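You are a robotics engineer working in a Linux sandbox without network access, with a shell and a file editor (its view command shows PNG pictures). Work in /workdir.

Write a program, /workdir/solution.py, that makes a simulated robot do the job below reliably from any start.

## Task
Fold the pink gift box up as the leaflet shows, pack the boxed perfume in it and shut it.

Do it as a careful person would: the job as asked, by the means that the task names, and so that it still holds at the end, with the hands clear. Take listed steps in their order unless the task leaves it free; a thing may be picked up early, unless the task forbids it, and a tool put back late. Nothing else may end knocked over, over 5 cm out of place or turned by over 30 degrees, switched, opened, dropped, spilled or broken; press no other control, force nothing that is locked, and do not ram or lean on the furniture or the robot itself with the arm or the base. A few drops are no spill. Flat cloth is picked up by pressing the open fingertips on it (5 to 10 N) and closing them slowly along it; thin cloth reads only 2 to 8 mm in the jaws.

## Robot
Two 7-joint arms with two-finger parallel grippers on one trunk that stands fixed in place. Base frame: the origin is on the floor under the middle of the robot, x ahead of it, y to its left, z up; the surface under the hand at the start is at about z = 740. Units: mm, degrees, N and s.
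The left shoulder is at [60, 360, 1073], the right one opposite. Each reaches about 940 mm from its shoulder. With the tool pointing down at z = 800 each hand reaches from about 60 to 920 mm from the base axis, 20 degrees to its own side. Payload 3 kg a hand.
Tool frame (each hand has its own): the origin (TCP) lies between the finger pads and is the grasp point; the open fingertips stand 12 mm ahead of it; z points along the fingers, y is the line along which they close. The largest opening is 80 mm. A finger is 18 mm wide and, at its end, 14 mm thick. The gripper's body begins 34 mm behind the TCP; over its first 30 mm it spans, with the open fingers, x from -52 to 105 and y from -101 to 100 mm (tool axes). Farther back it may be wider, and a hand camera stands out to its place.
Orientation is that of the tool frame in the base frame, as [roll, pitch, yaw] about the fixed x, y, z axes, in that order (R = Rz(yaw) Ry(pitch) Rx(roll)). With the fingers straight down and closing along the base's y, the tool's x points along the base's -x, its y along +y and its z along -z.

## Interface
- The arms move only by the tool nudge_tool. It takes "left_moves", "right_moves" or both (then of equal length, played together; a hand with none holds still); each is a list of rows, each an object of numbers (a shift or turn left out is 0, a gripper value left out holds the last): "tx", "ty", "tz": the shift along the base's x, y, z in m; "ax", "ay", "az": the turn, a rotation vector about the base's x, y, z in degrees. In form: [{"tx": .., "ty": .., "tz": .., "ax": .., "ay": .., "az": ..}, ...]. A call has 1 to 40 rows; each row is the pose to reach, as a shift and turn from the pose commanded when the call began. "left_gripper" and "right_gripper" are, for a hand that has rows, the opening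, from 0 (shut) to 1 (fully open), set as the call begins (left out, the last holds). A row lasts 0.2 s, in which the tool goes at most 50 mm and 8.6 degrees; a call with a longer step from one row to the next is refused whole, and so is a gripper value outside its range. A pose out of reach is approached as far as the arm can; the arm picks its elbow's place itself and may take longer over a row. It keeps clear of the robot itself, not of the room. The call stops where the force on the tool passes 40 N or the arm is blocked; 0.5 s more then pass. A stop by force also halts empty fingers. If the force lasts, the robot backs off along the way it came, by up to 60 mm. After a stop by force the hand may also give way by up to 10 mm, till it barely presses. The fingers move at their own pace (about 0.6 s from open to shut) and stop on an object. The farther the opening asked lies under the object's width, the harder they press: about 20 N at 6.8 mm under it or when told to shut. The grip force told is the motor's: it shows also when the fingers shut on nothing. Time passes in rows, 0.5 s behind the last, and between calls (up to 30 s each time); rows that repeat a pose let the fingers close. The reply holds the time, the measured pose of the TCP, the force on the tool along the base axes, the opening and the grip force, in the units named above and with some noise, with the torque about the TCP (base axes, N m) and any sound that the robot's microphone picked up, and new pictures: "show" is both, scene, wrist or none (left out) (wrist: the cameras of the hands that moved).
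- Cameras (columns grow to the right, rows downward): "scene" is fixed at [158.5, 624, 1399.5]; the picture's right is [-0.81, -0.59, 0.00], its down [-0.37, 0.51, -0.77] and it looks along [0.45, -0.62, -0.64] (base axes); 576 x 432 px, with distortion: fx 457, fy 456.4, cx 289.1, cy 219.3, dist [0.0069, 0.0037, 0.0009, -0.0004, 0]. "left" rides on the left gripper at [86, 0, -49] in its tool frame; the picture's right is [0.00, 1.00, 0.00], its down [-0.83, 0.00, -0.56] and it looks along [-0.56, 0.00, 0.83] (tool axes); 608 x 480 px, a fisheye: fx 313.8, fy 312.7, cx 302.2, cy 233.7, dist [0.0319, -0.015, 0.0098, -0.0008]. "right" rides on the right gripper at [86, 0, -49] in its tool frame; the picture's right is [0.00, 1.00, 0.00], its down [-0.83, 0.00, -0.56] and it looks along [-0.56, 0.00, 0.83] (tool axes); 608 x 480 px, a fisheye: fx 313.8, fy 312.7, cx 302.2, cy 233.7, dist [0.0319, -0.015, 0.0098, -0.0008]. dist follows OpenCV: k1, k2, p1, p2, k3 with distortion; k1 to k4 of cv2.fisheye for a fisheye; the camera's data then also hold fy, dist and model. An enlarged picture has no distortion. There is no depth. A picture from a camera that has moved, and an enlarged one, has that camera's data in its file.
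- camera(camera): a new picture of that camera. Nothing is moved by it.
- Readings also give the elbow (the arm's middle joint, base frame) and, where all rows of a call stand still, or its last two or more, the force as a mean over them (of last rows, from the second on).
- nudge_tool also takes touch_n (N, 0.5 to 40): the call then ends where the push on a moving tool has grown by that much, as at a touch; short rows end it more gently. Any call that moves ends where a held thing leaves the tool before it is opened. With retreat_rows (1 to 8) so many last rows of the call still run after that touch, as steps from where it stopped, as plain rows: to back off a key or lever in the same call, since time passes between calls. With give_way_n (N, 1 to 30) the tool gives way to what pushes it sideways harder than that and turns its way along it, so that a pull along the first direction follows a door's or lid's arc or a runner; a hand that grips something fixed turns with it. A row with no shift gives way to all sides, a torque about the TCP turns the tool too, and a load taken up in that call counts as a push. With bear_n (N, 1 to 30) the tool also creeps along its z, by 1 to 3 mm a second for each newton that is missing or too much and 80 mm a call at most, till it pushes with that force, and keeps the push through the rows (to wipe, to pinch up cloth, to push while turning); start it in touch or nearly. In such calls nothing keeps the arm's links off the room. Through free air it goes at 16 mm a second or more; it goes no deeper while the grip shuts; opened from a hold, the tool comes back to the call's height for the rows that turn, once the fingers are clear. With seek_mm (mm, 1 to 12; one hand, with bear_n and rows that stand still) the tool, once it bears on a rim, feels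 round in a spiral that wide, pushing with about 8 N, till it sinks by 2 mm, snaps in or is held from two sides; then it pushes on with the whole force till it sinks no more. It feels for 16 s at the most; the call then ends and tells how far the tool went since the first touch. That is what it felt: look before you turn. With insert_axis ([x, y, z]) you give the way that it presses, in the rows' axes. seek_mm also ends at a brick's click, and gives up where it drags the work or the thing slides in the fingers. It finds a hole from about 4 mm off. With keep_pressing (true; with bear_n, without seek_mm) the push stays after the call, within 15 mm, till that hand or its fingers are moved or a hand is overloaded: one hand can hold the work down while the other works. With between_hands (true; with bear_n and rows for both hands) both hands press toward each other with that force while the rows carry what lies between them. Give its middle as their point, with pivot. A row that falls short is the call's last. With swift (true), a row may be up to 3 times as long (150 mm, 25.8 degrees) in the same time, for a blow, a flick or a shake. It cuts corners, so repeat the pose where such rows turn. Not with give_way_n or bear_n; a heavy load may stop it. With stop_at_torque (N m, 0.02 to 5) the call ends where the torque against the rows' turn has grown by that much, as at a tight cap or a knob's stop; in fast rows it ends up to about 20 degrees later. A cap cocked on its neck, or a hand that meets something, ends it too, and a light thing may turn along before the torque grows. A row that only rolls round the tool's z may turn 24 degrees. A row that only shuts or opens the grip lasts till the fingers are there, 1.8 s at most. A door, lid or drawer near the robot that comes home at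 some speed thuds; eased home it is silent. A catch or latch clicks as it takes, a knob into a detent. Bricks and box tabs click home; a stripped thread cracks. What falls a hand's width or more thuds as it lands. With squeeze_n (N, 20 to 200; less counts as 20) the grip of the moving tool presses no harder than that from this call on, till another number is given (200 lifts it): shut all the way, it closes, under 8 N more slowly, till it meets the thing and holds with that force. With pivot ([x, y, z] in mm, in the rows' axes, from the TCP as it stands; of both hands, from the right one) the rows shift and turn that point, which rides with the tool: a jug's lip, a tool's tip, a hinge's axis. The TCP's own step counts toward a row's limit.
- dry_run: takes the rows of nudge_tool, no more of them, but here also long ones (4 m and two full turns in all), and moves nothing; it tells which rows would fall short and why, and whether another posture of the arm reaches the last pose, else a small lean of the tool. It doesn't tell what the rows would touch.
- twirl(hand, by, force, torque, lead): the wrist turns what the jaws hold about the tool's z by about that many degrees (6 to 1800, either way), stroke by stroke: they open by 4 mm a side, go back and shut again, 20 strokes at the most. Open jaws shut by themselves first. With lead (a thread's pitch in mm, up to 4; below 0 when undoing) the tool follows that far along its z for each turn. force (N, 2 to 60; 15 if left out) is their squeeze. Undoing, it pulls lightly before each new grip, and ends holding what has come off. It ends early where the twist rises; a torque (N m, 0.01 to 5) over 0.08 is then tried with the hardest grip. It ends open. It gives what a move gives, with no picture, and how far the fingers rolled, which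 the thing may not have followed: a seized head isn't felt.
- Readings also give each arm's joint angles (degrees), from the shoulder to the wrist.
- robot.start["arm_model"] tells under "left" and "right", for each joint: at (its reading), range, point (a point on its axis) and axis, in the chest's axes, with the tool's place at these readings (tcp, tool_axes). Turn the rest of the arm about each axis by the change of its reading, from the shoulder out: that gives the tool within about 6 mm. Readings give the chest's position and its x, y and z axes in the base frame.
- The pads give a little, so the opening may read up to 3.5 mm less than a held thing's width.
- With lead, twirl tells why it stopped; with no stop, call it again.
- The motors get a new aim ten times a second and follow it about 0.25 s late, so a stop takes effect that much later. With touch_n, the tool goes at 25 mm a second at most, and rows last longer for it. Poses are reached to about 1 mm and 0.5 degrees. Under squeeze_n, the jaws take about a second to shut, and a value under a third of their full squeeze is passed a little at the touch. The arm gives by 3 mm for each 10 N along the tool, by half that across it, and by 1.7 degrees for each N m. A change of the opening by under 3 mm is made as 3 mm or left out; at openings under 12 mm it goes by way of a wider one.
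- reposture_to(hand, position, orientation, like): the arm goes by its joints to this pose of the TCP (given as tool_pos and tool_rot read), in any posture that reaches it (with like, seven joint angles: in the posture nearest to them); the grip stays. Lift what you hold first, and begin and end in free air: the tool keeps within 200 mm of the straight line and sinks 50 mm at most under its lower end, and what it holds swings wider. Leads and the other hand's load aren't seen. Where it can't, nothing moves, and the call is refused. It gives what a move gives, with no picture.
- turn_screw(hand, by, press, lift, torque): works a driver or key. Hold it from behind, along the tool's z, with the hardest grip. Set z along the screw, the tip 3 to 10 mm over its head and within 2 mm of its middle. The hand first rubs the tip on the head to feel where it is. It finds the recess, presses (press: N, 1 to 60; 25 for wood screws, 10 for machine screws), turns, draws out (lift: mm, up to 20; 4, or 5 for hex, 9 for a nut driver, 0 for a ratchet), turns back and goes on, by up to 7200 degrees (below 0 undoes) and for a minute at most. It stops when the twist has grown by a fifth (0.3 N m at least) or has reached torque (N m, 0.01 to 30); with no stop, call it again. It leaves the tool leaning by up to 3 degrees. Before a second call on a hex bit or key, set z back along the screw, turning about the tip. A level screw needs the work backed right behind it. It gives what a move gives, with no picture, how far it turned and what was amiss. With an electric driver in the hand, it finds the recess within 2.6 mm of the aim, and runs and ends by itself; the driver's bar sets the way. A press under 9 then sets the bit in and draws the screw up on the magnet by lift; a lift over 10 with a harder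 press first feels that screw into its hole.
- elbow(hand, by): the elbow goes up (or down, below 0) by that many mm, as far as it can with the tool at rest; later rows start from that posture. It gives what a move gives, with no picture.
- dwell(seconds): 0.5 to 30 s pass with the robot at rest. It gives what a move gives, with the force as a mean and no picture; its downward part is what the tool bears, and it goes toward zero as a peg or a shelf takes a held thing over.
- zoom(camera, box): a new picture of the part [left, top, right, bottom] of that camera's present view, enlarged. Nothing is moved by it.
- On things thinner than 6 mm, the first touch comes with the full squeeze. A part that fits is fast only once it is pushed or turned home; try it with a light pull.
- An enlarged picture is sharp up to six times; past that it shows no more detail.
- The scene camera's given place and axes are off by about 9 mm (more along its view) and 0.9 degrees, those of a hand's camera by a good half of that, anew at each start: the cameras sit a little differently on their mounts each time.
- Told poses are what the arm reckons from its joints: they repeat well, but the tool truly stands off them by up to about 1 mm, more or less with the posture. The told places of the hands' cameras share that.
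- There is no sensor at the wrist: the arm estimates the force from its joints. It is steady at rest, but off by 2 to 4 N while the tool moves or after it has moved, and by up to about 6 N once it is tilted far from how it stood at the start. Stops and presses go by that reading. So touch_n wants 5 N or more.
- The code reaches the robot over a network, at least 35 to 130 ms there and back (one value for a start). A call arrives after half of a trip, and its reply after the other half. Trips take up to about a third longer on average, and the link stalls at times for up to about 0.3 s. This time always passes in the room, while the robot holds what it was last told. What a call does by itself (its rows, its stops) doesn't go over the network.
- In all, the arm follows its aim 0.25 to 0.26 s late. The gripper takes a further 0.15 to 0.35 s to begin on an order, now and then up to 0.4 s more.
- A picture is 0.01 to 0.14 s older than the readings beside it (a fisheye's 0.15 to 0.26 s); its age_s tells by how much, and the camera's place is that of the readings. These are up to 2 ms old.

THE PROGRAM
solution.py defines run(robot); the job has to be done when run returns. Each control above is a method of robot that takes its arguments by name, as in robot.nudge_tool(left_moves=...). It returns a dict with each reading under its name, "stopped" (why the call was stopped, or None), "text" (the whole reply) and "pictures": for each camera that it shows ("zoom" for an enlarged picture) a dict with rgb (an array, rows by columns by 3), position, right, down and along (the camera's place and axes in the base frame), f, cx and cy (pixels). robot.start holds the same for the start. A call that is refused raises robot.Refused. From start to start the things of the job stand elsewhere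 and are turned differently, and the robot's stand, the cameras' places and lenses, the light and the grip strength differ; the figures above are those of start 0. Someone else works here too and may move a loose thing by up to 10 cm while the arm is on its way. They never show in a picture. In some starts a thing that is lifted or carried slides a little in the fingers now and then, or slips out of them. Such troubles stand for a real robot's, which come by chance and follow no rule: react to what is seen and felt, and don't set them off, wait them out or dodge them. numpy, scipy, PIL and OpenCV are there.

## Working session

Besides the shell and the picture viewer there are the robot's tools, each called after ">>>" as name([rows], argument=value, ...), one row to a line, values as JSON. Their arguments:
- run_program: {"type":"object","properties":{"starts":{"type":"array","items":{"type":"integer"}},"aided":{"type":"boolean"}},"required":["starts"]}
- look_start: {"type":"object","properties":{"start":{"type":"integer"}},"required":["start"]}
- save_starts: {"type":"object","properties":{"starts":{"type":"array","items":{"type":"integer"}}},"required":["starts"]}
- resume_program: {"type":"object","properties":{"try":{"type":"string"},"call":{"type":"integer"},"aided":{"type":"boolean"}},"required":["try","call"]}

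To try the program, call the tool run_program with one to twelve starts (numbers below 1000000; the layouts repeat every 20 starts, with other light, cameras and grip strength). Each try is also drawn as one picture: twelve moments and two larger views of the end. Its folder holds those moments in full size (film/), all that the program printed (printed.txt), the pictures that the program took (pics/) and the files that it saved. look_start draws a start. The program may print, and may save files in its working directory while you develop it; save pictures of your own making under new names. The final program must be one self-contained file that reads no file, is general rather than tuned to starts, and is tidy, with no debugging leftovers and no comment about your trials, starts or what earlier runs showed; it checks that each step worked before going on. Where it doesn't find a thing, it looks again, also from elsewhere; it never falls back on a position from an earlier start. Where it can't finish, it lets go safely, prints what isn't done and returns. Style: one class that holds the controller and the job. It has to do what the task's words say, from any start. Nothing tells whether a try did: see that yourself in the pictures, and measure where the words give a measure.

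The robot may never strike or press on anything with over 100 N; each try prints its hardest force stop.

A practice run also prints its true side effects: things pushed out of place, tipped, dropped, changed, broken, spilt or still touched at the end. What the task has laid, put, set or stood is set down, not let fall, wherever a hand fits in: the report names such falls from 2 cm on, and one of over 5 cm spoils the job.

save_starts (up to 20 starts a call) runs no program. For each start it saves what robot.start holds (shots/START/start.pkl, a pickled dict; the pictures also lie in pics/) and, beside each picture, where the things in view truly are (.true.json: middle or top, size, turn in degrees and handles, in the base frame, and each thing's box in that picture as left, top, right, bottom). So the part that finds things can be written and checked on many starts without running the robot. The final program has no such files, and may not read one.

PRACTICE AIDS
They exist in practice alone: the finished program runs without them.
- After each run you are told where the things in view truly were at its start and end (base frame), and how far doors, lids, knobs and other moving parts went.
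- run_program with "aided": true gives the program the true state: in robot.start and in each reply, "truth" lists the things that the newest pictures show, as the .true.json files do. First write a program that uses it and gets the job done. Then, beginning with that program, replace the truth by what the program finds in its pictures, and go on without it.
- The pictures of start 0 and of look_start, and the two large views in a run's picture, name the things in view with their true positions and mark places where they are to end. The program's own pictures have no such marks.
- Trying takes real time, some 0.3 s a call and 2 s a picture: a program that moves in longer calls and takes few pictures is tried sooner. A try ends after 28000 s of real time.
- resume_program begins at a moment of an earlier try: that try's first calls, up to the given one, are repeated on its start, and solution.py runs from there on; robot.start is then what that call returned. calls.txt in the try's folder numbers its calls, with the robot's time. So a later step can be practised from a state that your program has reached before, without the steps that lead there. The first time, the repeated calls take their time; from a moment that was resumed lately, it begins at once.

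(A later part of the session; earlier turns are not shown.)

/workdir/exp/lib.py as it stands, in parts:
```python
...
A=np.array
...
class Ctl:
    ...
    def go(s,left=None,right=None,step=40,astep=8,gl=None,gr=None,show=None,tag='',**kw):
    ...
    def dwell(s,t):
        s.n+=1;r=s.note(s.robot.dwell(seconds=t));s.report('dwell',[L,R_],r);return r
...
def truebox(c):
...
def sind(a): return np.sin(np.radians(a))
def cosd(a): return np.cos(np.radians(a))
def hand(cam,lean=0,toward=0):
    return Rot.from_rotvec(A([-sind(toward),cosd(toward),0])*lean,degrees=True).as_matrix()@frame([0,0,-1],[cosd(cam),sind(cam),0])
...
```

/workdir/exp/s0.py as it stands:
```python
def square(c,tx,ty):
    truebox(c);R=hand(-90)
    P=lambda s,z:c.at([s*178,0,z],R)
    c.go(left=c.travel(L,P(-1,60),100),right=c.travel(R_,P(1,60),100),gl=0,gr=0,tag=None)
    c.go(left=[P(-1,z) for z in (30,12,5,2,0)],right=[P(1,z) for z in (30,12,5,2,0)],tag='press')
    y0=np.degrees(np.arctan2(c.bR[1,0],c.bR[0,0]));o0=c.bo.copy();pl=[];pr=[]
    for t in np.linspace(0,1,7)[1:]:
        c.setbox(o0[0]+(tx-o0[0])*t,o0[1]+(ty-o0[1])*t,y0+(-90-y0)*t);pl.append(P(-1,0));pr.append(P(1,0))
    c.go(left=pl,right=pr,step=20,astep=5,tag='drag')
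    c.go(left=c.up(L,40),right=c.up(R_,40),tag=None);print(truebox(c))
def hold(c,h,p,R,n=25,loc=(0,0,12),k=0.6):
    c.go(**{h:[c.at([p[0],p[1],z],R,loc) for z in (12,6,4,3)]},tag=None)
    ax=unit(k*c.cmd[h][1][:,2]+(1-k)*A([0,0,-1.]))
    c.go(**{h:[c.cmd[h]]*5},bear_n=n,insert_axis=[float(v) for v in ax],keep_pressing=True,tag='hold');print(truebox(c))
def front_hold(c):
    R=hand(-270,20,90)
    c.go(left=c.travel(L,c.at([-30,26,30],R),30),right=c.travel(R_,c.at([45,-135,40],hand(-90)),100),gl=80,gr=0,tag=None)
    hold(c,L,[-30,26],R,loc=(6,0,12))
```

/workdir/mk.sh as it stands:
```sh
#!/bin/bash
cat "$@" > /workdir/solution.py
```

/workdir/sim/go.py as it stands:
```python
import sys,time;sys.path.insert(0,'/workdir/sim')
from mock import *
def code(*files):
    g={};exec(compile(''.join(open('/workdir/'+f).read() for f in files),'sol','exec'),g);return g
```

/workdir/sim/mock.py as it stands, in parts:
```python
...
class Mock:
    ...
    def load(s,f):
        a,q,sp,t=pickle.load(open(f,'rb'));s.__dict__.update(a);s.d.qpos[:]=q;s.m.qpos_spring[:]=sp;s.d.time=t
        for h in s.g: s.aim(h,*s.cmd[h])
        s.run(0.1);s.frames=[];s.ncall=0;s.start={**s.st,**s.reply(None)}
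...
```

```bash
cd /workdir && cat > exp/s1.py <<'EOF'
OUT=A([(-211,-38),(-211,38),(-124,194),(-63,264),(63,264),(124,194),(211,38),(211,-38),(135,-94),(110,-107.5),(85,-112.3),(-85,-112.3),(-110,-107.5),(-135,-94)],float)
def place(c):
    truebox(c);P=OUT@c.bR[:2,:2].T+c.bo[:2];pf=c.T['boxed perfume']['centre']
    return P[:,0].min()+112.3-10,max(c.bo[1],pf[1]+320)
def face(hinge,b,r,sg=-1,t=1.5):
    """(y,z) of the point r along a wall's outer face"""
    return hinge+sg*(r*cosd(b)+t*sind(b)),1.5+r*sind(b)-t*cosd(b)
def front(c,tops=(147,)):
    front_hold(c)
    P=lambda y,z,l=0:c.at([50,y,z],hand(0,l,-90),(0,-13.5,12))
    c.go(right=[P(-125,25),P(-118,8),P(-117,2),P(-116,0.6)]+[P(-107.3,0.6)]*3,tag='pre')
    aa=[4,8,14,22,30,40,50,60,70]
    c.go(right=[P(-54-r*cosd(a),0.6+r*sind(a),max(0,a-30)*0.5) for a,r in zip(aa,np.interp(aa,[0,30,70],[53.3,53.3,52]))],tag='lift')
    c.dwell(1.5)
    R=hand(-90,20,-90)
    Q=lambda b,r=48:c.at([50,*face(-54,b,r)],R,(-8.7,0,12))
    c.go(right=[P(-100,50,15),P(-125,40,0),c.at([50,-125,30],R,(-8.7,0,12)),Q(20,60)],tag='turn')
    a=20
    for top in tops:
        c.go(right=[Q(b) for b in np.linspace(a,top,int((top-a)/14)+2)],step=30,tag=f'fold {top}')
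        c.dwell(5);a=60
        c.go(right=[Q(b) for b in np.linspace(top,a,6)],step=30,tag='off')
    print(truebox(c))
EOF
cat > exp/e13.py <<'EOF'
def run(robot):
    c=Ctl(robot)
    square(c,*place(c));front(c,(128,147))
EOF
cat > /tmp/t.py <<'EOF'
import sys;sys.path.insert(0,'/workdir/sim')
from go import *
for s in (7,15):
    m=Mock(s);code('exp/lib.py','exp/s0.py','exp/s1.py','exp/e13.py')['run'](m)
EOF
time python3 /tmp/t.py | cut -c1-200; python3 - <<'EOF'
import pickle,json
for s in range(20):
    n=set()
    for c in ('scene','left','right'):
        n|={t['name'] for t in json.load(open(f'/workdir/shots/{s}/pics/000_{c}.true.json'))['things']}
    print(s,'boxed perfume' in n,'pink gift box' in n,len(n),end=' | ')
EOF
```

```text
[2] press t=4 L p=-178,0,15 e=-0.0,0.0,2.9 F=-0,0,10 o=0 R p=178,0,15 e=0.0,0.0,2.9 F=0,0,10 o=-0 |  | 431,168,742 -134 0
[3] drag t=6 L p=-156,131,15 e=0.0,0.0,0.0 F=-0,-0,0 o=-0 R p=156,-39,15 e=0.0,0.0,0.0 F=0,0,0 o=0 STOP stopped in row 5 (left hand): the force on the tool passed its limit at 40 N |  | 407,168,741 -1
[ 407.4  167.7 -119.1]
    !! {'arms close': (6, 4, 8)}
[8] hold t=16 L p=-30,24,17 e=0.0,0.0,0.0 F=-0,4,25 o=80 |  | 407,168,741 -119 0
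[ 407.4  167.7 -119.1]
[9] pre t=21 R p=50,-124,13 e=0.5,-2.9,0.1 F=2,-10,0 o=-2 |  | 408,167,741 -119 0
[10] lift t=23 R p=50,-93,61 e=0.4,-3.9,4.6 F=1,-14,16 o=-1 | F=64 | 408,167,741 -118 0
[11] dwell t=24 L p=-30,25,17 e=-0.1,0.3,-0.0 F=-0,5,24 o=80 R p=50,-92,61 e=0.2,-3.5,4.8 F=1,-12,17 o=-1 | F=64 | 408,167,741 -118 0
[12] turn t=28 R p=50,-123,29 e=-0.0,-0.0,-0.0 F=0,0,0 o=0 | F=26 | 408,167,741 -118 0
[13] fold 128 t=31 R p=49,-39,50 e=-0.5,-0.9,1.9 F=-2,-3,7 o=0 | F=124 | 408,167,741 -118 0
[14] dwell t=36 L p=-30,24,17 e=-0.0,-0.5,0.0 F=-0,2,25 o=80 R p=50,-39,49 e=-0.0,-0.9,0.7 F=-0,-3,3 o=0 | F=125 | 408,167,741 -118 0
    !! {'arms close': (24, 4, 5)}
[15] off t=37 R p=50,-92,51 e=-0.0,-0.0,-0.0 F=0,0,0 o=-0 | F=72 | 408,167,741 -118 0
    !! {'arms close': (18, 10, 7)}
  OFF right [-4.1  2.6  7.2] 0.3906074758595989 
[16] fold 147 t=40 R p=50,-32,44 e=-0.3,-4.9,7.2 F=-1,-17,25 o=0 | F=135 lfe=-7 rfe=-7 | 408,167,741 -118 0
[17] dwell t=45 L p=-30,24,17 e=-0.0,-0.4,-0.0 F=-0,3,25 o=80 R p=50,-32,44 e=0.1,-4.9,6.3 F=0,-17,22 o=-0 | F=135 lfe=-7 rfe=-7 | 409,166,741 -118 0
    !! {'arms close': (18, 10, 7)}
[18] off t=46 R p=50,-92,51 e=-0.0,-0.0,-0.0 F=0,0,0 o=-0 | F=79 | 409,166,741 -118 0
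[ 409.1  166.2 -117.8]
    !! {'left near limit': '[ -3. -35.   1. 171.   1.  44.  14.]', 'left unreachable': '39 4 [-10. -14.   2. 174.   2.  16.  25.]'}
    !! {'left unreachable': '12 1 [ -9.   6.  -0. 174.  -1.  -1.  27.]', 'left near limit': '[ -8.  16.  -0. 173.  -1.  -9.  27.]'}
[2] press t=4 L p=-178,0,15 e=-0.0,0.0,2.9 F=-0,0,10 o=0 R p=178,0,15 e=0.0,0.0,2.9 F=0,0,10 o=-0 |  | 438,256,742 -55 0
    !! {'left near limit': '[-11.  16.  -3. 170.  -7.  -6.  18.]'}
[3] drag t=7 L p=-178,-1,15 e=0.2,-1.0,3.0 F=1,-3,10 o=-0 R p=178,1,15 e=-0.2,1.1,3.0 F=-1,4,10 o=-0 |  | 389,256,742 -88 0
[389.2 255.9 -88.2]
[8] hold t=17 L p=-30,24,17 e=0.0,0.0,0.0 F=-0,4,25 o=80 |  | 389,256,741 -88 0
[389.2 255.9 -88.2]
[9] pre t=22 R p=50,-124,13 e=0.5,-2.9,0.1 F=2,-10,0 o=-2 |  | 390,256,741 -88 0
[10] lift t=24 R p=50,-92,61 e=0.4,-3.9,4.6 F=1,-14,16 o=-1 | F=64 | 391,256,741 -87 0
[11] dwell t=26 L p=-30,25,17 e=-0.1,0.3,-0.0 F=-0,5,24 o=80 R p=50,-92,61 e=0.2,-3.5,4.8 F=1,-12,17 o=-1 | F=64 | 391,256,741 -87 0
[12] turn t=29 R p=50,-123,29 e=-0.0,-0.0,0.0 F=0,0,0 o=-0 | F=26 | 390,256,741 -87 0
[13] fold 128 t=32 R p=49,-39,50 e=-0.5,-0.9,1.9 F=-2,-3,6 o=0 | F=124 | 390,256,741 -87 0
[14] dwell t=37 L p=-30,24,17 e=-0.0,-0.5,0.0 F=-0,2,25 o=80 R p=50,-39,49 e=-0.0,-0.9,0.7 F=-0,-3,3 o=0 | F=125 | 390,256,741 -87 0
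[15] off t=39 R p=50,-92,51 e=0.0,0.0,0.0 F=0,0,0 o=-0 | F=72 | 390,256,741 -87 0
    !! {'arms close': (18, 10, 7)}
  OFF right [-4.9  0.1  7.2] 0.3899084507119269 
[16] fold 147 t=41 R p=50,-32,44 e=-0.3,-4.9,7.2 F=-1,-17,25 o=0 | F=135 lfe=-7 rfe=-7 | 391,256,741 -87 0
[17] dwell t=46 L p=-30,24,17 e=-0.0,-0.4,-0.0 F=-0,3,25 o=80 R p=50,-32,44 e=0.1,-4.9,6.4 F=0,-17,22 o=-0 | F=135 lfe=-7 rfe=-7 | 391,255,741 -87 0
    !! {'arms close': (18, 10, 7)}
[18] off t=48 R p=50,-92,51 e=0.0,0.0,0.0 F=0,0,0 o=-0 | F=79 | 391,255,741 -87 0
[391.4 255.5 -86.9]
0 True True 16 | 1 True True 16 | 2 True True 16 | 3 True True 16 | 4 True True 16 | 5 True True 16 | 6 True True 16 | 7 True True 16 | 8 True True 16 | 9 True True 16 | 10 True True 16 | 11 True True 16 | 12 True True 16 | 13 True True 16 | 14 True True 16 | 15 True True 16 | 16 True True 16 | 17 True True 16 | 18 True True 16 | 19 True True 16 | 
real	0m33.210s
user	0m33.172s
sys	0m0.071s
```

```bash
cd /workdir && sed -i 's/np.interp(aa,\[0,30,70\],\[53.3,53.3,52\])/np.interp(aa,[0,20,50,70],[53.3,53.5,55,55])/' exp/s1.py && ./mk.sh exp/lib.py exp/s0.py exp/s1.py exp/e13.py
```

```text
(no output)
```

>>> run_program(starts=[0,7,15,5], aided=true)

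```text
start 0: the program ran to its end; ended at 48 s after 18 calls; force stops 0; side effects: gift box is still touched; picture: runs/019_start0/film.png
truly, at the start (base frame, mm): pink gift box middle [532.0, 153.0, 741.0], turned -80.0 degrees; boxed perfume middle [581.0, -165.0, 756.0], turned 160.0 degrees; pink gift box inside top [536.0, 154.0, 743.0], turned -80.0 degrees; pink gift box left wall top middle [505.0, 301.0, 741.0], turned to 0.0 degrees (shut 90.0, open 0.0); pink gift box left outer wall middle [511.0, 269.0, 741.0], turned to -0.0 degrees (shut 90.0, open 0.0); pink gift box left front ear middle [432.0, 245.0, 741.0], turned to -0.0 degrees (shut 90.0, open 0.0); pink gift box left inner wall middle [499.0, 332.0, 741.0], turned to 0.0 degrees (shut 90.0, open 0.0); pink gift box left back ear middle [593.0, 275.0, 741.0], turned to 0.0 degrees (shut 90.0, open 0.0); pink gift box front wall middle [451.0, 138.0, 741.0], turned to 0.0 degrees (shut 90.0, open 0.0); pink gift box back wall middle [614.0, 168.0, 741.0], turned to -0.0 degrees (shut 90.0, open 0.0); pink gift box left lid wing middle [677.0, 280.0, 741.0], turned to 0.0 degrees (shut 90.0, open 0.0); pink gift box lid middle [694.0, 183.0, 741.0], turned to -0.0 degrees (shut 90.0, open 0.0); pink gift box right front ear middle [472.0, 32.0, 741.0], turned to -0.0 degrees (shut 90.0, open 0.0); pink gift box right outer wall middle [553.0, 38.0, 741.0], turned to -0.0 degrees (shut 90.0, open 0.0); pink gift box right back ear middle [632.0, 61.0, 741.0], turned to 0.0 degrees (shut 90.0, open 0.0); pink gift box right wall top middle [559.0, 6.0, 741.0], turned to 0.0 degrees (shut 90.0, open 0.0)
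truly, at the end (base frame, mm): pink gift box middle [518.0, 154.0, 741.0], turned -87.0 degrees; boxed perfume middle [581.0, -165.0, 756.0], turned 160.0 degrees; pink gift box inside top [522.0, 155.0, 743.0], turned -87.0 degrees; pink gift box back wall middle [601.0, 159.0, 742.0], turned to 0.0 degrees (shut 90.0, open 0.0); pink gift box front wall middle [435.0, 150.0, 744.0], turned to 4.7 degrees (shut 90.0, open 0.0); pink gift box right front ear middle [442.0, 42.0, 744.0], turned to 0.0 degrees (shut 90.0, open 0.0); pink gift box left outer wall middle [512.0, 272.0, 742.0], turned to 0.0 degrees (shut 90.0, open 0.0); pink gift box left back ear middle [593.0, 267.0, 742.0], turned to 0.0 degrees (shut 90.0, open 0.0); pink gift box left wall top middle [510.0, 304.0, 742.0], turned to -0.1 degrees (shut 90.0, open 0.0); pink gift box right outer wall middle [524.0, 37.0, 742.0], turned to 0.1 degrees (shut 90.0, open 0.0); pink gift box left front ear middle [431.0, 259.0, 744.0], turned to 0.0 degrees (shut 90.0, open 0.0); pink gift box lid middle [682.0, 163.0, 742.0], turned to -0.0 degrees (shut 90.0, open 0.0); pink gift box right wall top middle [525.0, 5.0, 742.0], turned to -0.0 degrees (shut 90.0, open 0.0); pink gift box right back ear middle [605.0, 50.0, 742.0], turned to 0.0 degrees (shut 90.0, open 0.0); pink gift box left inner wall middle [508.0, 336.0, 742.0], turned to 0.1 degrees (shut 90.0, open 0.0); pink gift box left lid wing middle [677.0, 261.0, 742.0], turned to 0.0 degrees (shut 90.0, open 0.0)
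truly, parts that move: pink gift box left wall top turns from 90 (shut) to 0 (open) degrees: 0 at the start, -0.1 to 0 on the way, -0.1 at the end; pink gift box left outer wall turns from 90 (shut) to 0 (open) degrees: -0 at the start, -0 to -0 on the way, 0 at the end; pink gift box left front ear turns from 90 (shut) to 0 (open) degrees: -0 at the start, -0 to -0 on the way, 0 at the end; pink gift box left inner wall turns from 90 (shut) to 0 (open) degrees: 0 at the start, 0 to 0.1 on the way, 0.1 at the end; pink gift box left back ear turns from 90 (shut) to 0 (open) degrees: 0 at the start, 0 to 0 on the way, 0 at the end; pink gift box front wall turns from 90 (shut) to 0 (open) degrees: 0 at the start, 0 to 4.7 on the way, 4.7 at the end; pink gift box back wall turns from 90 (shut) to 0 (open) degrees: -0 at the start, -0 to -0 on the way, 0 at the end; pink gift box left lid wing turns from 90 (shut) to 0 (open) degrees: 0 at the start, 0 to 0 on the way, 0 at the end
[2] press t=5 L p=-178,-0,15 e=-0.0,-0.1,3.1 F=1,-2,9 o=0 R p=178,1,15 e=0.0,1.0,3.2 F=2,-1,6 o=0 |  | 532,153,742 -79 0
[3] drag t=6 L p=-178,0,15 e=0.5,0.4,3.2 F=1,-1,8 o=0 R p=178,1,15 e=-0.4,1.2,3.2 F=2,2,7 o=0 |  | 515,155,742 -88 0
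[515.1 155.  -87.9]
[8] hold t=17 L p=-30,25,17 e=0.0,0.0,0.0 F=-4,-5,27 o=80 |  | 515,155,741 -88 0
[515.1 154.9 -87.9]
[9] pre t=21 R p=50,-124,13 e=-0.2,-3.4,0.3 F=2,-7,0 o=0 |  | 515,155,741 -88 0
[10] lift t=23 R p=50,-90,60 e=0.1,-0.4,0.6 F=1,-2,-1 o=0 | F=5 | 518,154,741 -87 0
[11] dwell t=25 L p=-30,26,17 e=0.5,1.7,0.0 F=-2,-1,25 o=80 R p=50,-90,59 e=0.1,-0.7,0.3 F=1,-2,-1 o=0 | F=5 | 518,154,741 -87 0
[12] turn t=29 R p=50,-123,29 e=0.0,-0.1,-0.1 F=0,-1,-0 o=0 | F=5 | 518,154,741 -87 0
[13] fold 128 t=31 R p=50,-38,49 e=-0.1,-0.0,0.1 F=-1,-0,0 o=0 | F=5 | 518,154,741 -87 0
[14] dwell t=37 L p=-30,26,17 e=0.5,1.7,0.0 F=-2,-1,25 o=80 R p=50,-38,49 e=0.1,-0.2,0.3 F=-1,-0,-0 o=0 | F=5 | 518,154,741 -87 0
[15] off t=38 R p=50,-91,51 e=0.3,0.1,-0.0 F=2,-1,-0 o=0 | F=5 | 518,154,741 -87 0
[16] fold 147 t=41 R p=50,-27,37 e=-0.3,-0.4,0.1 F=0,-1,-0 o=0 | F=5 | 518,154,741 -87 0
[17] dwell t=46 L p=-30,26,17 e=0.6,1.8,0.0 F=-2,-2,25 o=80 R p=50,-27,37 e=-0.0,-0.6,0.2 F=-0,-1,-1 o=0 | F=5 | 518,154,741 -87 0
[18] off t=48 R p=50,-91,51 e=0.3,0.2,0.2 F=-1,0,-0 o=0 | F=5 | 518,154,741 -87 0
[517.7 154.3 -87.2]

start 7: the program ran to its end; ended at 52 s after 18 calls; force stops 1, the hardest at 40 N; side effects: gift box is still touched; picture: runs/019_start7/film.png
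truly, at the start (base frame, mm): pink gift box middle [431.0, 168.0, 741.0], turned -133.0 degrees; boxed perfume middle [458.0, -166.0, 756.0], turned -88.0 degrees; pink gift box inside top [434.0, 165.0, 743.0], turned -133.0 degrees; pink gift box right lid wing middle [483.0, -17.0, 741.0], turned to 0.0 degrees (shut 90.0, open 0.0); pink gift box tuck flap middle [607.0, 1.0, 741.0], turned to -0.0 degrees (shut 90.0, open 0.0); pink gift box left front ear middle [446.0, 303.0, 741.0], turned to -0.0 degrees (shut 90.0, open 0.0); pink gift box lid middle [550.0, 55.0, 741.0], turned to -0.0 degrees (shut 90.0, open 0.0); pink gift box right back ear middle [416.0, 33.0, 741.0], turned to 0.0 degrees (shut 90.0, open 0.0); pink gift box front wall middle [371.0, 224.0, 741.0], turned to 0.0 degrees (shut 90.0, open 0.0); pink gift box left outer wall middle [512.0, 253.0, 741.0], turned to -0.0 degrees (shut 90.0, open 0.0); pink gift box left wall top middle [534.0, 277.0, 741.0], turned to 0.0 degrees (shut 90.0, open 0.0); pink gift box left inner wall middle [556.0, 300.0, 741.0], turned to 0.0 degrees (shut 90.0, open 0.0); pink gift box back wall middle [491.0, 110.0, 741.0], turned to -0.0 degrees (shut 90.0, open 0.0); pink gift box left back ear middle [565.0, 191.0, 741.0], turned to 0.0 degrees (shut 90.0, open 0.0); pink gift box right front ear middle [297.0, 145.0, 741.0], turned to -0.0 degrees (shut 90.0, open 0.0); pink gift box right wall top middle [328.0, 59.0, 741.0], turned to 0.0 degrees (shut 90.0, open 0.0)
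truly, at the end (base frame, mm): pink gift box middle [377.0, 170.0, 741.0], turned -95.0 degrees; boxed perfume middle [458.0, -166.0, 756.0], turned -88.0 degrees; pink gift box inside top [381.0, 170.0, 743.0], turned -95.0 degrees; pink gift box back wall middle [460.0, 163.0, 741.0], turned to -0.0 degrees (shut 90.0, open 0.0); pink gift box front wall middle [295.0, 178.0, 744.0], turned to 5.8 degrees (shut 90.0, open 0.0); pink gift box right front ear middle [286.0, 69.0, 744.0], turned to 0.0 degrees (shut 90.0, open 0.0); pink gift box left outer wall middle [387.0, 287.0, 742.0], turned to 0.0 degrees (shut 90.0, open 0.0); pink gift box left back ear middle [468.0, 271.0, 742.0], turned to 0.0 degrees (shut 90.0, open 0.0); pink gift box left wall top middle [390.0, 320.0, 742.0], turned to -0.0 degrees (shut 90.0, open 0.0); pink gift box right outer wall middle [367.0, 53.0, 742.0], turned to 0.0 degrees (shut 90.0, open 0.0); pink gift box left front ear middle [305.0, 286.0, 744.0], turned to 0.0 degrees (shut 90.0, open 0.0); pink gift box lid middle [541.0, 156.0, 741.0], turned to 0.0 degrees (shut 90.0, open 0.0); pink gift box right wall top middle [364.0, 21.0, 742.0], turned to -0.0 degrees (shut 90.0, open 0.0); pink gift box right back ear middle [449.0, 55.0, 742.0], turned to 0.0 degrees (shut 90.0, open 0.0); pink gift box left inner wall middle [393.0, 351.0, 742.0], turned to 0.0 degrees (shut 90.0, open 0.0); pink gift box left lid wing middle [550.0, 254.0, 742.0], turned to 0.0 degrees (shut 90.0, open 0.0)
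truly, parts that move: pink gift box right lid wing turns from 90 (shut) to 0 (open) degrees: 0 at the start, 0 to 0 on the way, 0 at the end; pink gift box tuck flap turns from 90 (shut) to 0 (open) degrees: -0 at the start, -0 to -0 on the way, -0 at the end; pink gift box left front ear turns from 90 (shut) to 0 (open) degrees: -0 at the start, -0 to -0 on the way, 0 at the end; pink gift box lid turns from 90 (shut) to 0 (open) degrees: -0 at the start, -0 to -0 on the way, 0 at the end; pink gift box right back ear turns from 90 (shut) to 0 (open) degrees: 0 at the start, 0 to 0 on the way, 0 at the end; pink gift box front wall turns from 90 (shut) to 0 (open) degrees: 0 at the start, 0 to 5.8 on the way, 5.8 at the end; pink gift box left outer wall turns from 90 (shut) to 0 (open) degrees: -0 at the start, -0 to -0 on the way, 0 at the end; pink gift box left wall top turns from 90 (shut) to 0 (open) degrees: 0 at the start, -0.1 to 0 on the way, -0 at the end
[2] press t=5 L p=-178,-1,15 e=0.5,-0.5,3.2 F=1,-2,11 o=0 R p=178,-0,15 e=0.1,-0.1,3.0 F=3,1,8 o=0 |  | 431,168,741 -133 0
[3] drag t=8 L p=-178,1,15 e=0.1,1.4,3.3 F=0,4,11 o=0 R p=178,-0,15 e=-0.4,-0.3,3.2 F=-1,-2,9 o=0 |  | 374,171,742 -96 0
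[374.  171.3 -96. ]
[8] hold t=20 L p=-30,25,17 e=0.0,0.0,0.0 F=-1,-6,28 o=80 |  | 374,171,741 -96 0
[373.9 171.3 -96. ]
[9] pre t=24 R p=50,-124,13 e=0.4,-3.1,0.2 F=3,-7,1 o=0 |  | 375,171,741 -96 0
[10] lift t=26 R p=49,-118,39 e=0.0,0.0,0.0 F=-0,-2,0 o=0 STOP stopped in row 7 (left hand): the force on the tool passed its limit at 40 N (the readings are from after the  | F=6 | 377,171,741 -95 0
[11] dwell t=28 L p=-30,27,17 e=0.2,1.9,0.2 F=2,-1,0 o=80 R p=50,-117,38 e=1.0,1.2,-1.0 F=-0,1,-1 o=0 | F=6 | 377,170,741 -95 0
[12] turn t=33 R p=52,-123,28 e=1.9,0.3,-1.0 F=1,1,-1 o=0 | F=6 | 377,170,741 -95 0
[13] fold 128 t=35 R p=52,-38,47 e=1.9,-0.0,-1.2 F=-0,1,-2 o=0 | F=6 | 377,170,741 -95 0
[14] dwell t=41 L p=-30,27,17 e=0.1,1.9,0.2 F=1,-0,-0 o=80 R p=52,-38,47 e=1.9,-0.1,-1.1 F=-0,1,-2 o=0 | F=6 | 377,170,741 -95 0
[15] off t=43 R p=52,-91,50 e=1.6,0.4,-0.9 F=1,3,-0 o=0 | F=6 | 377,170,741 -95 0
[16] fold 147 t=45 R p=52,-26,36 e=2.1,0.6,-0.8 F=2,2,-0 o=0 | F=6 | 377,170,741 -95 0
[17] dwell t=50 L p=-30,27,17 e=0.2,1.9,0.2 F=1,-0,-1 o=80 R p=52,-26,36 e=2.2,0.4,-0.8 F=2,2,-0 o=0 | F=6 | 377,170,741 -95 0
[18] off t=52 R p=52,-90,50 e=1.7,1.2,-1.1 F=-0,2,-1 o=0 | F=6 | 377,170,741 -95 0
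[377.1 170.3 -95.2]

start 15: the program ran to its end; ended at 48 s after 18 calls; force stops 1, the hardest at 55 N; side effects: none; picture: runs/019_start15/film.png
truly, at the start (base frame, mm): pink gift box middle [438.0, 256.0, 741.0], turned -55.0 degrees; boxed perfume middle [534.0, -200.0, 756.0], turned -38.0 degrees; pink gift box inside top [441.0, 259.0, 743.0], turned -55.0 degrees; pink gift box right inner wall middle [543.0, 108.0, 741.0], turned to 0.0 degrees (shut 90.0, open 0.0); pink gift box left outer wall middle [369.0, 352.0, 741.0], turned to -0.0 degrees (shut 90.0, open 0.0); pink gift box left wall top middle [351.0, 378.0, 741.0], turned to 0.0 degrees (shut 90.0, open 0.0); pink gift box left back ear middle [441.0, 392.0, 741.0], turned to 0.0 degrees (shut 90.0, open 0.0); pink gift box left inner wall middle [332.0, 404.0, 741.0], turned to 0.0 degrees (shut 90.0, open 0.0); pink gift box left front ear middle [308.0, 297.0, 741.0], turned to -0.0 degrees (shut 90.0, open 0.0); pink gift box right wall top middle [525.0, 134.0, 741.0], turned to 0.0 degrees (shut 90.0, open 0.0); pink gift box back wall middle [505.0, 305.0, 741.0], turned to -0.0 degrees (shut 90.0, open 0.0); pink gift box front wall middle [370.0, 208.0, 741.0], turned to 0.0 degrees (shut 90.0, open 0.0); pink gift box right outer wall middle [506.0, 161.0, 741.0], turned to -0.0 degrees (shut 90.0, open 0.0); pink gift box left lid wing middle [515.0, 432.0, 741.0], turned to 0.0 degrees (shut 90.0, open 0.0); pink gift box right front ear middle [434.0, 120.0, 741.0], turned to -0.0 degrees (shut 90.0, open 0.0); pink gift box right back ear middle [567.0, 215.0, 741.0], turned to 0.0 degrees (shut 90.0, open 0.0)
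truly, at the end (base frame, mm): pink gift box middle [439.0, 262.0, 742.0], turned -56.0 degrees; boxed perfume middle [534.0, -200.0, 756.0], turned -38.0 degrees; pink gift box inside top [442.0, 264.0, 743.0], turned -56.0 degrees; pink gift box left outer wall middle [373.0, 359.0, 742.0], turned to 0.0 degrees (shut 90.0, open 0.0); pink gift box right front ear middle [432.0, 126.0, 742.0], turned to -0.0 degrees (shut 90.0, open 0.0); pink gift box right outer wall middle [505.0, 165.0, 742.0], turned to 0.0 degrees (shut 90.0, open 0.0); pink gift box left wall top middle [355.0, 386.0, 742.0], turned to -0.2 degrees (shut 90.0, open 0.0); pink gift box right wall top middle [523.0, 138.0, 742.0], turned to -0.1 degrees (shut 90.0, open 0.0); pink gift box left back ear middle [446.0, 398.0, 742.0], turned to 0.0 degrees (shut 90.0, open 0.0); pink gift box right inner wall middle [541.0, 111.0, 742.0], turned to 0.1 degrees (shut 90.0, open 0.0); pink gift box left front ear middle [310.0, 306.0, 742.0], turned to 0.0 degrees (shut 90.0, open 0.0); pink gift box left inner wall middle [337.0, 412.0, 742.0], turned to 0.2 degrees (shut 90.0, open 0.0); pink gift box back wall middle [508.0, 308.0, 742.0], turned to -0.0 degrees (shut 90.0, open 0.0); pink gift box front wall middle [370.0, 216.0, 742.0], turned to 0.0 degrees (shut 90.0, open 0.0); pink gift box right back ear middle [567.0, 218.0, 742.0], turned to 0.0 degrees (shut 90.0, open 0.0); pink gift box left lid wing middle [521.0, 436.0, 742.0], turned to 0.0 degrees (shut 90.0, open 0.0)
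truly, parts that move: pink gift box right inner wall turns from 90 (shut) to 0 (open) degrees: 0 at the start, 0 to 0.1 on the way, 0.1 at the end; pink gift box left outer wall turns from 90 (shut) to 0 (open) degrees: -0 at the start, -0 to -0 on the way, 0 at the end; pink gift box left wall top turns from 90 (shut) to 0 (open) degrees: 0 at the start, -0.2 to 0 on the way, -0.2 at the end; pink gift box left back ear turns from 90 (shut) to 0 (open) degrees: 0 at the start, 0 to 0 on the way, 0 at the end; pink gift box left inner wall turns from 90 (shut) to 0 (open) degrees: 0 at the start, 0 to 0.2 on the way, 0.2 at the end; pink gift box left front ear turns from 90 (shut) to 0 (open) degrees: -0 at the start, -0 to -0 on the way, 0 at the end; pink gift box right wall top turns from 90 (shut) to 0 (open) degrees: 0 at the start, -0.1 to 0 on the way, -0.1 at the end; pink gift box back wall turns from 90 (shut) to 0 (open) degrees: -0 at the start, -0 to -0 on the way, -0 at the end
[2] press t=6 L p=-177,-1,15 e=0.8,-0.8,2.8 F=-0,-1,8 o=0 R p=178,1,16 e=0.3,0.6,3.5 F=1,-3,6 o=0 |  | 438,256,742 -54 0
[3] drag t=7 L p=-147,-49,15 e=0.0,0.0,0.0 F=-2,1,0 o=0 R p=147,148,16 e=0.0,0.0,0.0 F=2,-2,4 o=0 STOP stopped in row 3 (left hand): the force on the tool passed its limit at 55 N (the readings are from after the  |  | 434,257,742 -57 0
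[433.8 257.  -56.7]
  OFF left [-35.7  36.    3.5] 61.26800997775383 
  OFF right [ 69.6 -14.2  -0.1] 0.19651484499771155 
  OFF left [-39.6  40.4   4.6] 68.38003026584228 
  OFF right [ 82.4 -16.7  -0.4] 0.23131238830358464 
  OFF left [-35.   43.5  29.7] 68.4944355486549 
[8] hold t=16 L p=-86,19,46 e=0.0,0.0,0.0 F=-1,1,-0 o=80 |  | 434,257,742 -57 0
[433.8 257.1 -56.7]
  OFF right [ 81.8 -16.5   3. ] 0.3605723366610032 
[9] pre t=20 R p=109,-62,16 e=58.7,59.3,3.0 F=1,-3,7 o=0 |  | 439,262,742 -56 0
  OFF right [ 83.  -16.9   0.4] 0.3724054070061358 
[10] lift t=23 R p=110,-30,59 e=59.7,60.1,0.4 F=1,-1,0 o=0 |  | 439,262,742 -56 0
[11] dwell t=25 L p=-85,16,31 e=0.1,-2.9,-14.9 F=-0,2,-0 o=80 R p=109,-30,59 e=59.5,60.0,0.1 F=0,-1,0 o=0 |  | 439,262,742 -56 0
  OFF right [ 82.3 -16.6  -0.4] 0.10004652269926063 
[12] turn t=29 R p=109,-63,28 e=59.1,59.7,-0.4 F=-0,-2,0 o=0 |  | 439,262,742 -56 0
  OFF right [ 81.9 -16.6  -0.2] 0.15358143615088826 
[13] fold 128 t=31 R p=109,21,48 e=58.9,59.3,-0.2 F=-0,-1,1 o=0 |  | 439,262,742 -56 0
[14] dwell t=36 L p=-86,16,31 e=-0.1,-3.1,-14.8 F=-1,2,0 o=80 R p=109,21,48 e=59.0,59.2,-0.1 F=-0,-1,1 o=0 |  | 439,262,742 -56 0
  OFF right [ 82.7 -16.3  -0.3] 0.22498763039030958 
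[15] off t=38 R p=109,-31,50 e=59.0,60.2,-0.3 F=-0,-1,1 o=0 |  | 439,262,742 -56 0
  OFF right [ 81.6 -16.3  -0.7] 0.10004652269926669 
[16] fold 147 t=41 R p=108,32,36 e=58.5,59.3,-0.7 F=0,-0,-0 o=0 |  | 439,262,742 -56 0
[17] dwell t=46 L p=-86,16,31 e=-0.1,-3.1,-14.8 F=-1,1,-0 o=80 R p=109,32,37 e=58.5,59.2,-0.5 F=1,-0,-0 o=0 |  | 439,262,742 -56 0
  OFF right [ 81.9 -16.6  -0. ] 0.22498763039031044 
[18] off t=48 R p=109,-32,51 e=58.8,59.4,-0.0 F=0,-2,2 o=0 |  | 439,262,742 -56 0
[438.9 262.  -56. ]

start 5: the program ran to its end; ended at 53 s after 18 calls; force stops 0; side effects: gift box is still touched; picture: runs/019_start5/film.png
truly, at the start (base frame, mm): pink gift box middle [534.0, 7.0, 741.0], turned -116.0 degrees; boxed perfume middle [543.0, -266.0, 756.0], turned -115.0 degrees; pink gift box inside top [537.0, 5.0, 743.0], turned -116.0 degrees; pink gift box left inner wall middle [612.0, 171.0, 741.0], turned to 0.0 degrees (shut 90.0, open 0.0); pink gift box left wall top middle [598.0, 142.0, 741.0], turned to 0.0 degrees (shut 90.0, open 0.0); pink gift box left outer wall middle [584.0, 113.0, 741.0], turned to -0.0 degrees (shut 90.0, open 0.0); pink gift box left back ear middle [654.0, 70.0, 741.0], turned to 0.0 degrees (shut 90.0, open 0.0); pink gift box left front ear middle [507.0, 140.0, 741.0], turned to -0.0 degrees (shut 90.0, open 0.0); pink gift box left lid wing middle [725.0, 25.0, 741.0], turned to 0.0 degrees (shut 90.0, open 0.0); pink gift box back wall middle [609.0, -29.0, 741.0], turned to -0.0 degrees (shut 90.0, open 0.0); pink gift box front wall middle [459.0, 43.0, 741.0], turned to 0.0 degrees (shut 90.0, open 0.0); gift box leaflet middle [913.0, 93.0, 873.0], turned -82.0 degrees; pink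 gift box right inner wall middle [455.0, -157.0, 741.0], turned to 0.0 degrees (shut 90.0, open 0.0); pink gift box right back ear middle [560.0, -126.0, 741.0], turned to 0.0 degrees (shut 90.0, open 0.0); pink gift box right wall top middle [469.0, -128.0, 741.0], turned to 0.0 degrees (shut 90.0, open 0.0); pink gift box lid middle [682.0, -64.0, 741.0], turned to -0.0 degrees (shut 90.0, open 0.0)
truly, at the end (base frame, mm): pink gift box middle [504.0, 50.0, 741.0], turned -93.0 degrees; boxed perfume middle [543.0, -266.0, 756.0], turned -115.0 degrees; pink gift box inside top [508.0, 50.0, 743.0], turned -93.0 degrees; pink gift box back wall middle [587.0, 45.0, 741.0], turned to 0.0 degrees (shut 90.0, open 0.0); pink gift box front wall middle [422.0, 55.0, 743.0], turned to 2.1 degrees (shut 90.0, open 0.0); pink gift box right front ear middle [416.0, -53.0, 743.0], turned to 0.0 degrees (shut 90.0, open 0.0); pink gift box left outer wall middle [511.0, 167.0, 742.0], turned to 0.0 degrees (shut 90.0, open 0.0); pink gift box left back ear middle [592.0, 154.0, 742.0], turned to 0.0 degrees (shut 90.0, open 0.0); pink gift box left wall top middle [513.0, 200.0, 742.0], turned to -0.0 degrees (shut 90.0, open 0.0); pink gift box right outer wall middle [497.0, -67.0, 742.0], turned to 0.0 degrees (shut 90.0, open 0.0); pink gift box left front ear middle [429.0, 163.0, 743.0], turned to 0.0 degrees (shut 90.0, open 0.0); pink gift box lid middle [668.0, 40.0, 741.0], turned to -0.0 degrees (shut 90.0, open 0.0); pink gift box right wall top middle [495.0, -99.0, 742.0], turned to -0.0 degrees (shut 90.0, open 0.0); pink gift box right back ear middle [579.0, -63.0, 742.0], turned to 0.0 degrees (shut 90.0, open 0.0); pink gift box left inner wall middle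 [515.0, 231.0, 742.0], turned to 0.0 degrees (shut 90.0, open 0.0); pink gift box left lid wing middle [675.0, 138.0, 742.0], turned to 0.0 degrees (shut 90.0, open 0.0)
truly, parts that move: pink gift box left inner wall turns from 90 (shut) to 0 (open) degrees: 0 at the start, 0 to 0 on the way, 0 at the end; pink gift box left wall top turns from 90 (shut) to 0 (open) degrees: 0 at the start, 0 to 0 on the way, -0 at the end; pink gift box left outer wall turns from 90 (shut) to 0 (open) degrees: -0 at the start, -0 to -0 on the way, 0 at the end; pink gift box left back ear turns from 90 (shut) to 0 (open) degrees: 0 at the start, 0 to 0 on the way, 0 at the end; pink gift box left front ear turns from 90 (shut) to 0 (open) degrees: -0 at the start, -0 to -0 on the way, 0 at the end; pink gift box left lid wing turns from 90 (shut) to 0 (open) degrees: 0 at the start, 0 to 0 on the way, 0 at the end; pink gift box back wall turns from 90 (shut) to 0 (open) degrees: -0 at the start, -0 to -0 on the way, 0 at the end; pink gift box front wall turns from 90 (shut) to 0 (open) degrees: 0 at the start, 0 to 2.1 on the way, 2.1 at the end
[2] press t=6 L p=-178,0,14 e=-0.2,0.4,2.4 F=-2,0,6 o=0 R p=178,0,16 e=-0.4,0.4,3.6 F=2,-0,9 o=0 |  | 534,7,742 -116 0
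[3] drag t=8 L p=-177,0,14 e=0.6,0.5,2.1 F=1,2,6 o=0 R p=178,0,16 e=0.3,0.3,3.7 F=4,-1,10 o=0 |  | 503,51,742 -94 0
[502.7  51.2 -94.2]
[8] hold t=21 L p=-30,24,18 e=0.0,0.0,0.0 F=-6,-5,27 o=80 |  | 503,51,741 -94 0
[502.9  51.  -94.2]
[9] pre t=25 R p=50,-123,13 e=-0.4,-2.3,0.7 F=2,-5,4 o=0 |  | 504,51,741 -94 0
[10] lift t=27 R p=50,-90,60 e=-0.4,-0.4,0.7 F=1,1,0 o=0 | F=2 | 504,50,741 -93 0
[11] dwell t=29 L p=-30,26,18 e=0.4,1.6,0.0 F=-4,-3,25 o=80 R p=49,-90,59 e=-0.5,-0.6,0.5 F=1,1,0 o=0 | F=2 | 504,50,741 -93 0
[12] turn t=33 R p=50,-123,28 e=-0.2,-0.1,-0.7 F=0,1,0 o=0 | F=2 | 504,50,741 -93 0
[13] fold 128 t=36 R p=50,-38,49 e=-0.1,-0.2,0.3 F=-1,1,-1 o=0 | F=2 | 504,50,741 -93 0
[14] dwell t=41 L p=-30,26,18 e=0.5,1.6,0.0 F=-5,-2,25 o=80 R p=50,-38,49 e=-0.1,-0.4,0.5 F=-1,2,-1 o=0 | F=2 | 504,50,741 -93 0
[15] off t=43 R p=50,-92,51 e=0.1,-0.7,0.8 F=0,3,-1 o=0 | F=2 | 504,50,741 -93 0
[16] fold 147 t=45 R p=50,-27,37 e=-0.0,-0.7,-0.0 F=-1,1,-1 o=0 | F=2 | 504,50,741 -93 0
[17] dwell t=51 L p=-30,26,18 e=0.6,1.6,0.0 F=-4,-2,25 o=80 R p=50,-27,37 e=-0.2,-0.2,0.2 F=0,0,-1 o=0 | F=2 | 504,50,741 -93 0
[18] off t=53 R p=51,-92,51 e=0.6,-0.2,0.4 F=-0,2,1 o=0 | F=2 | 504,50,741 -93 0
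[504.2  50.  -93.7]
```

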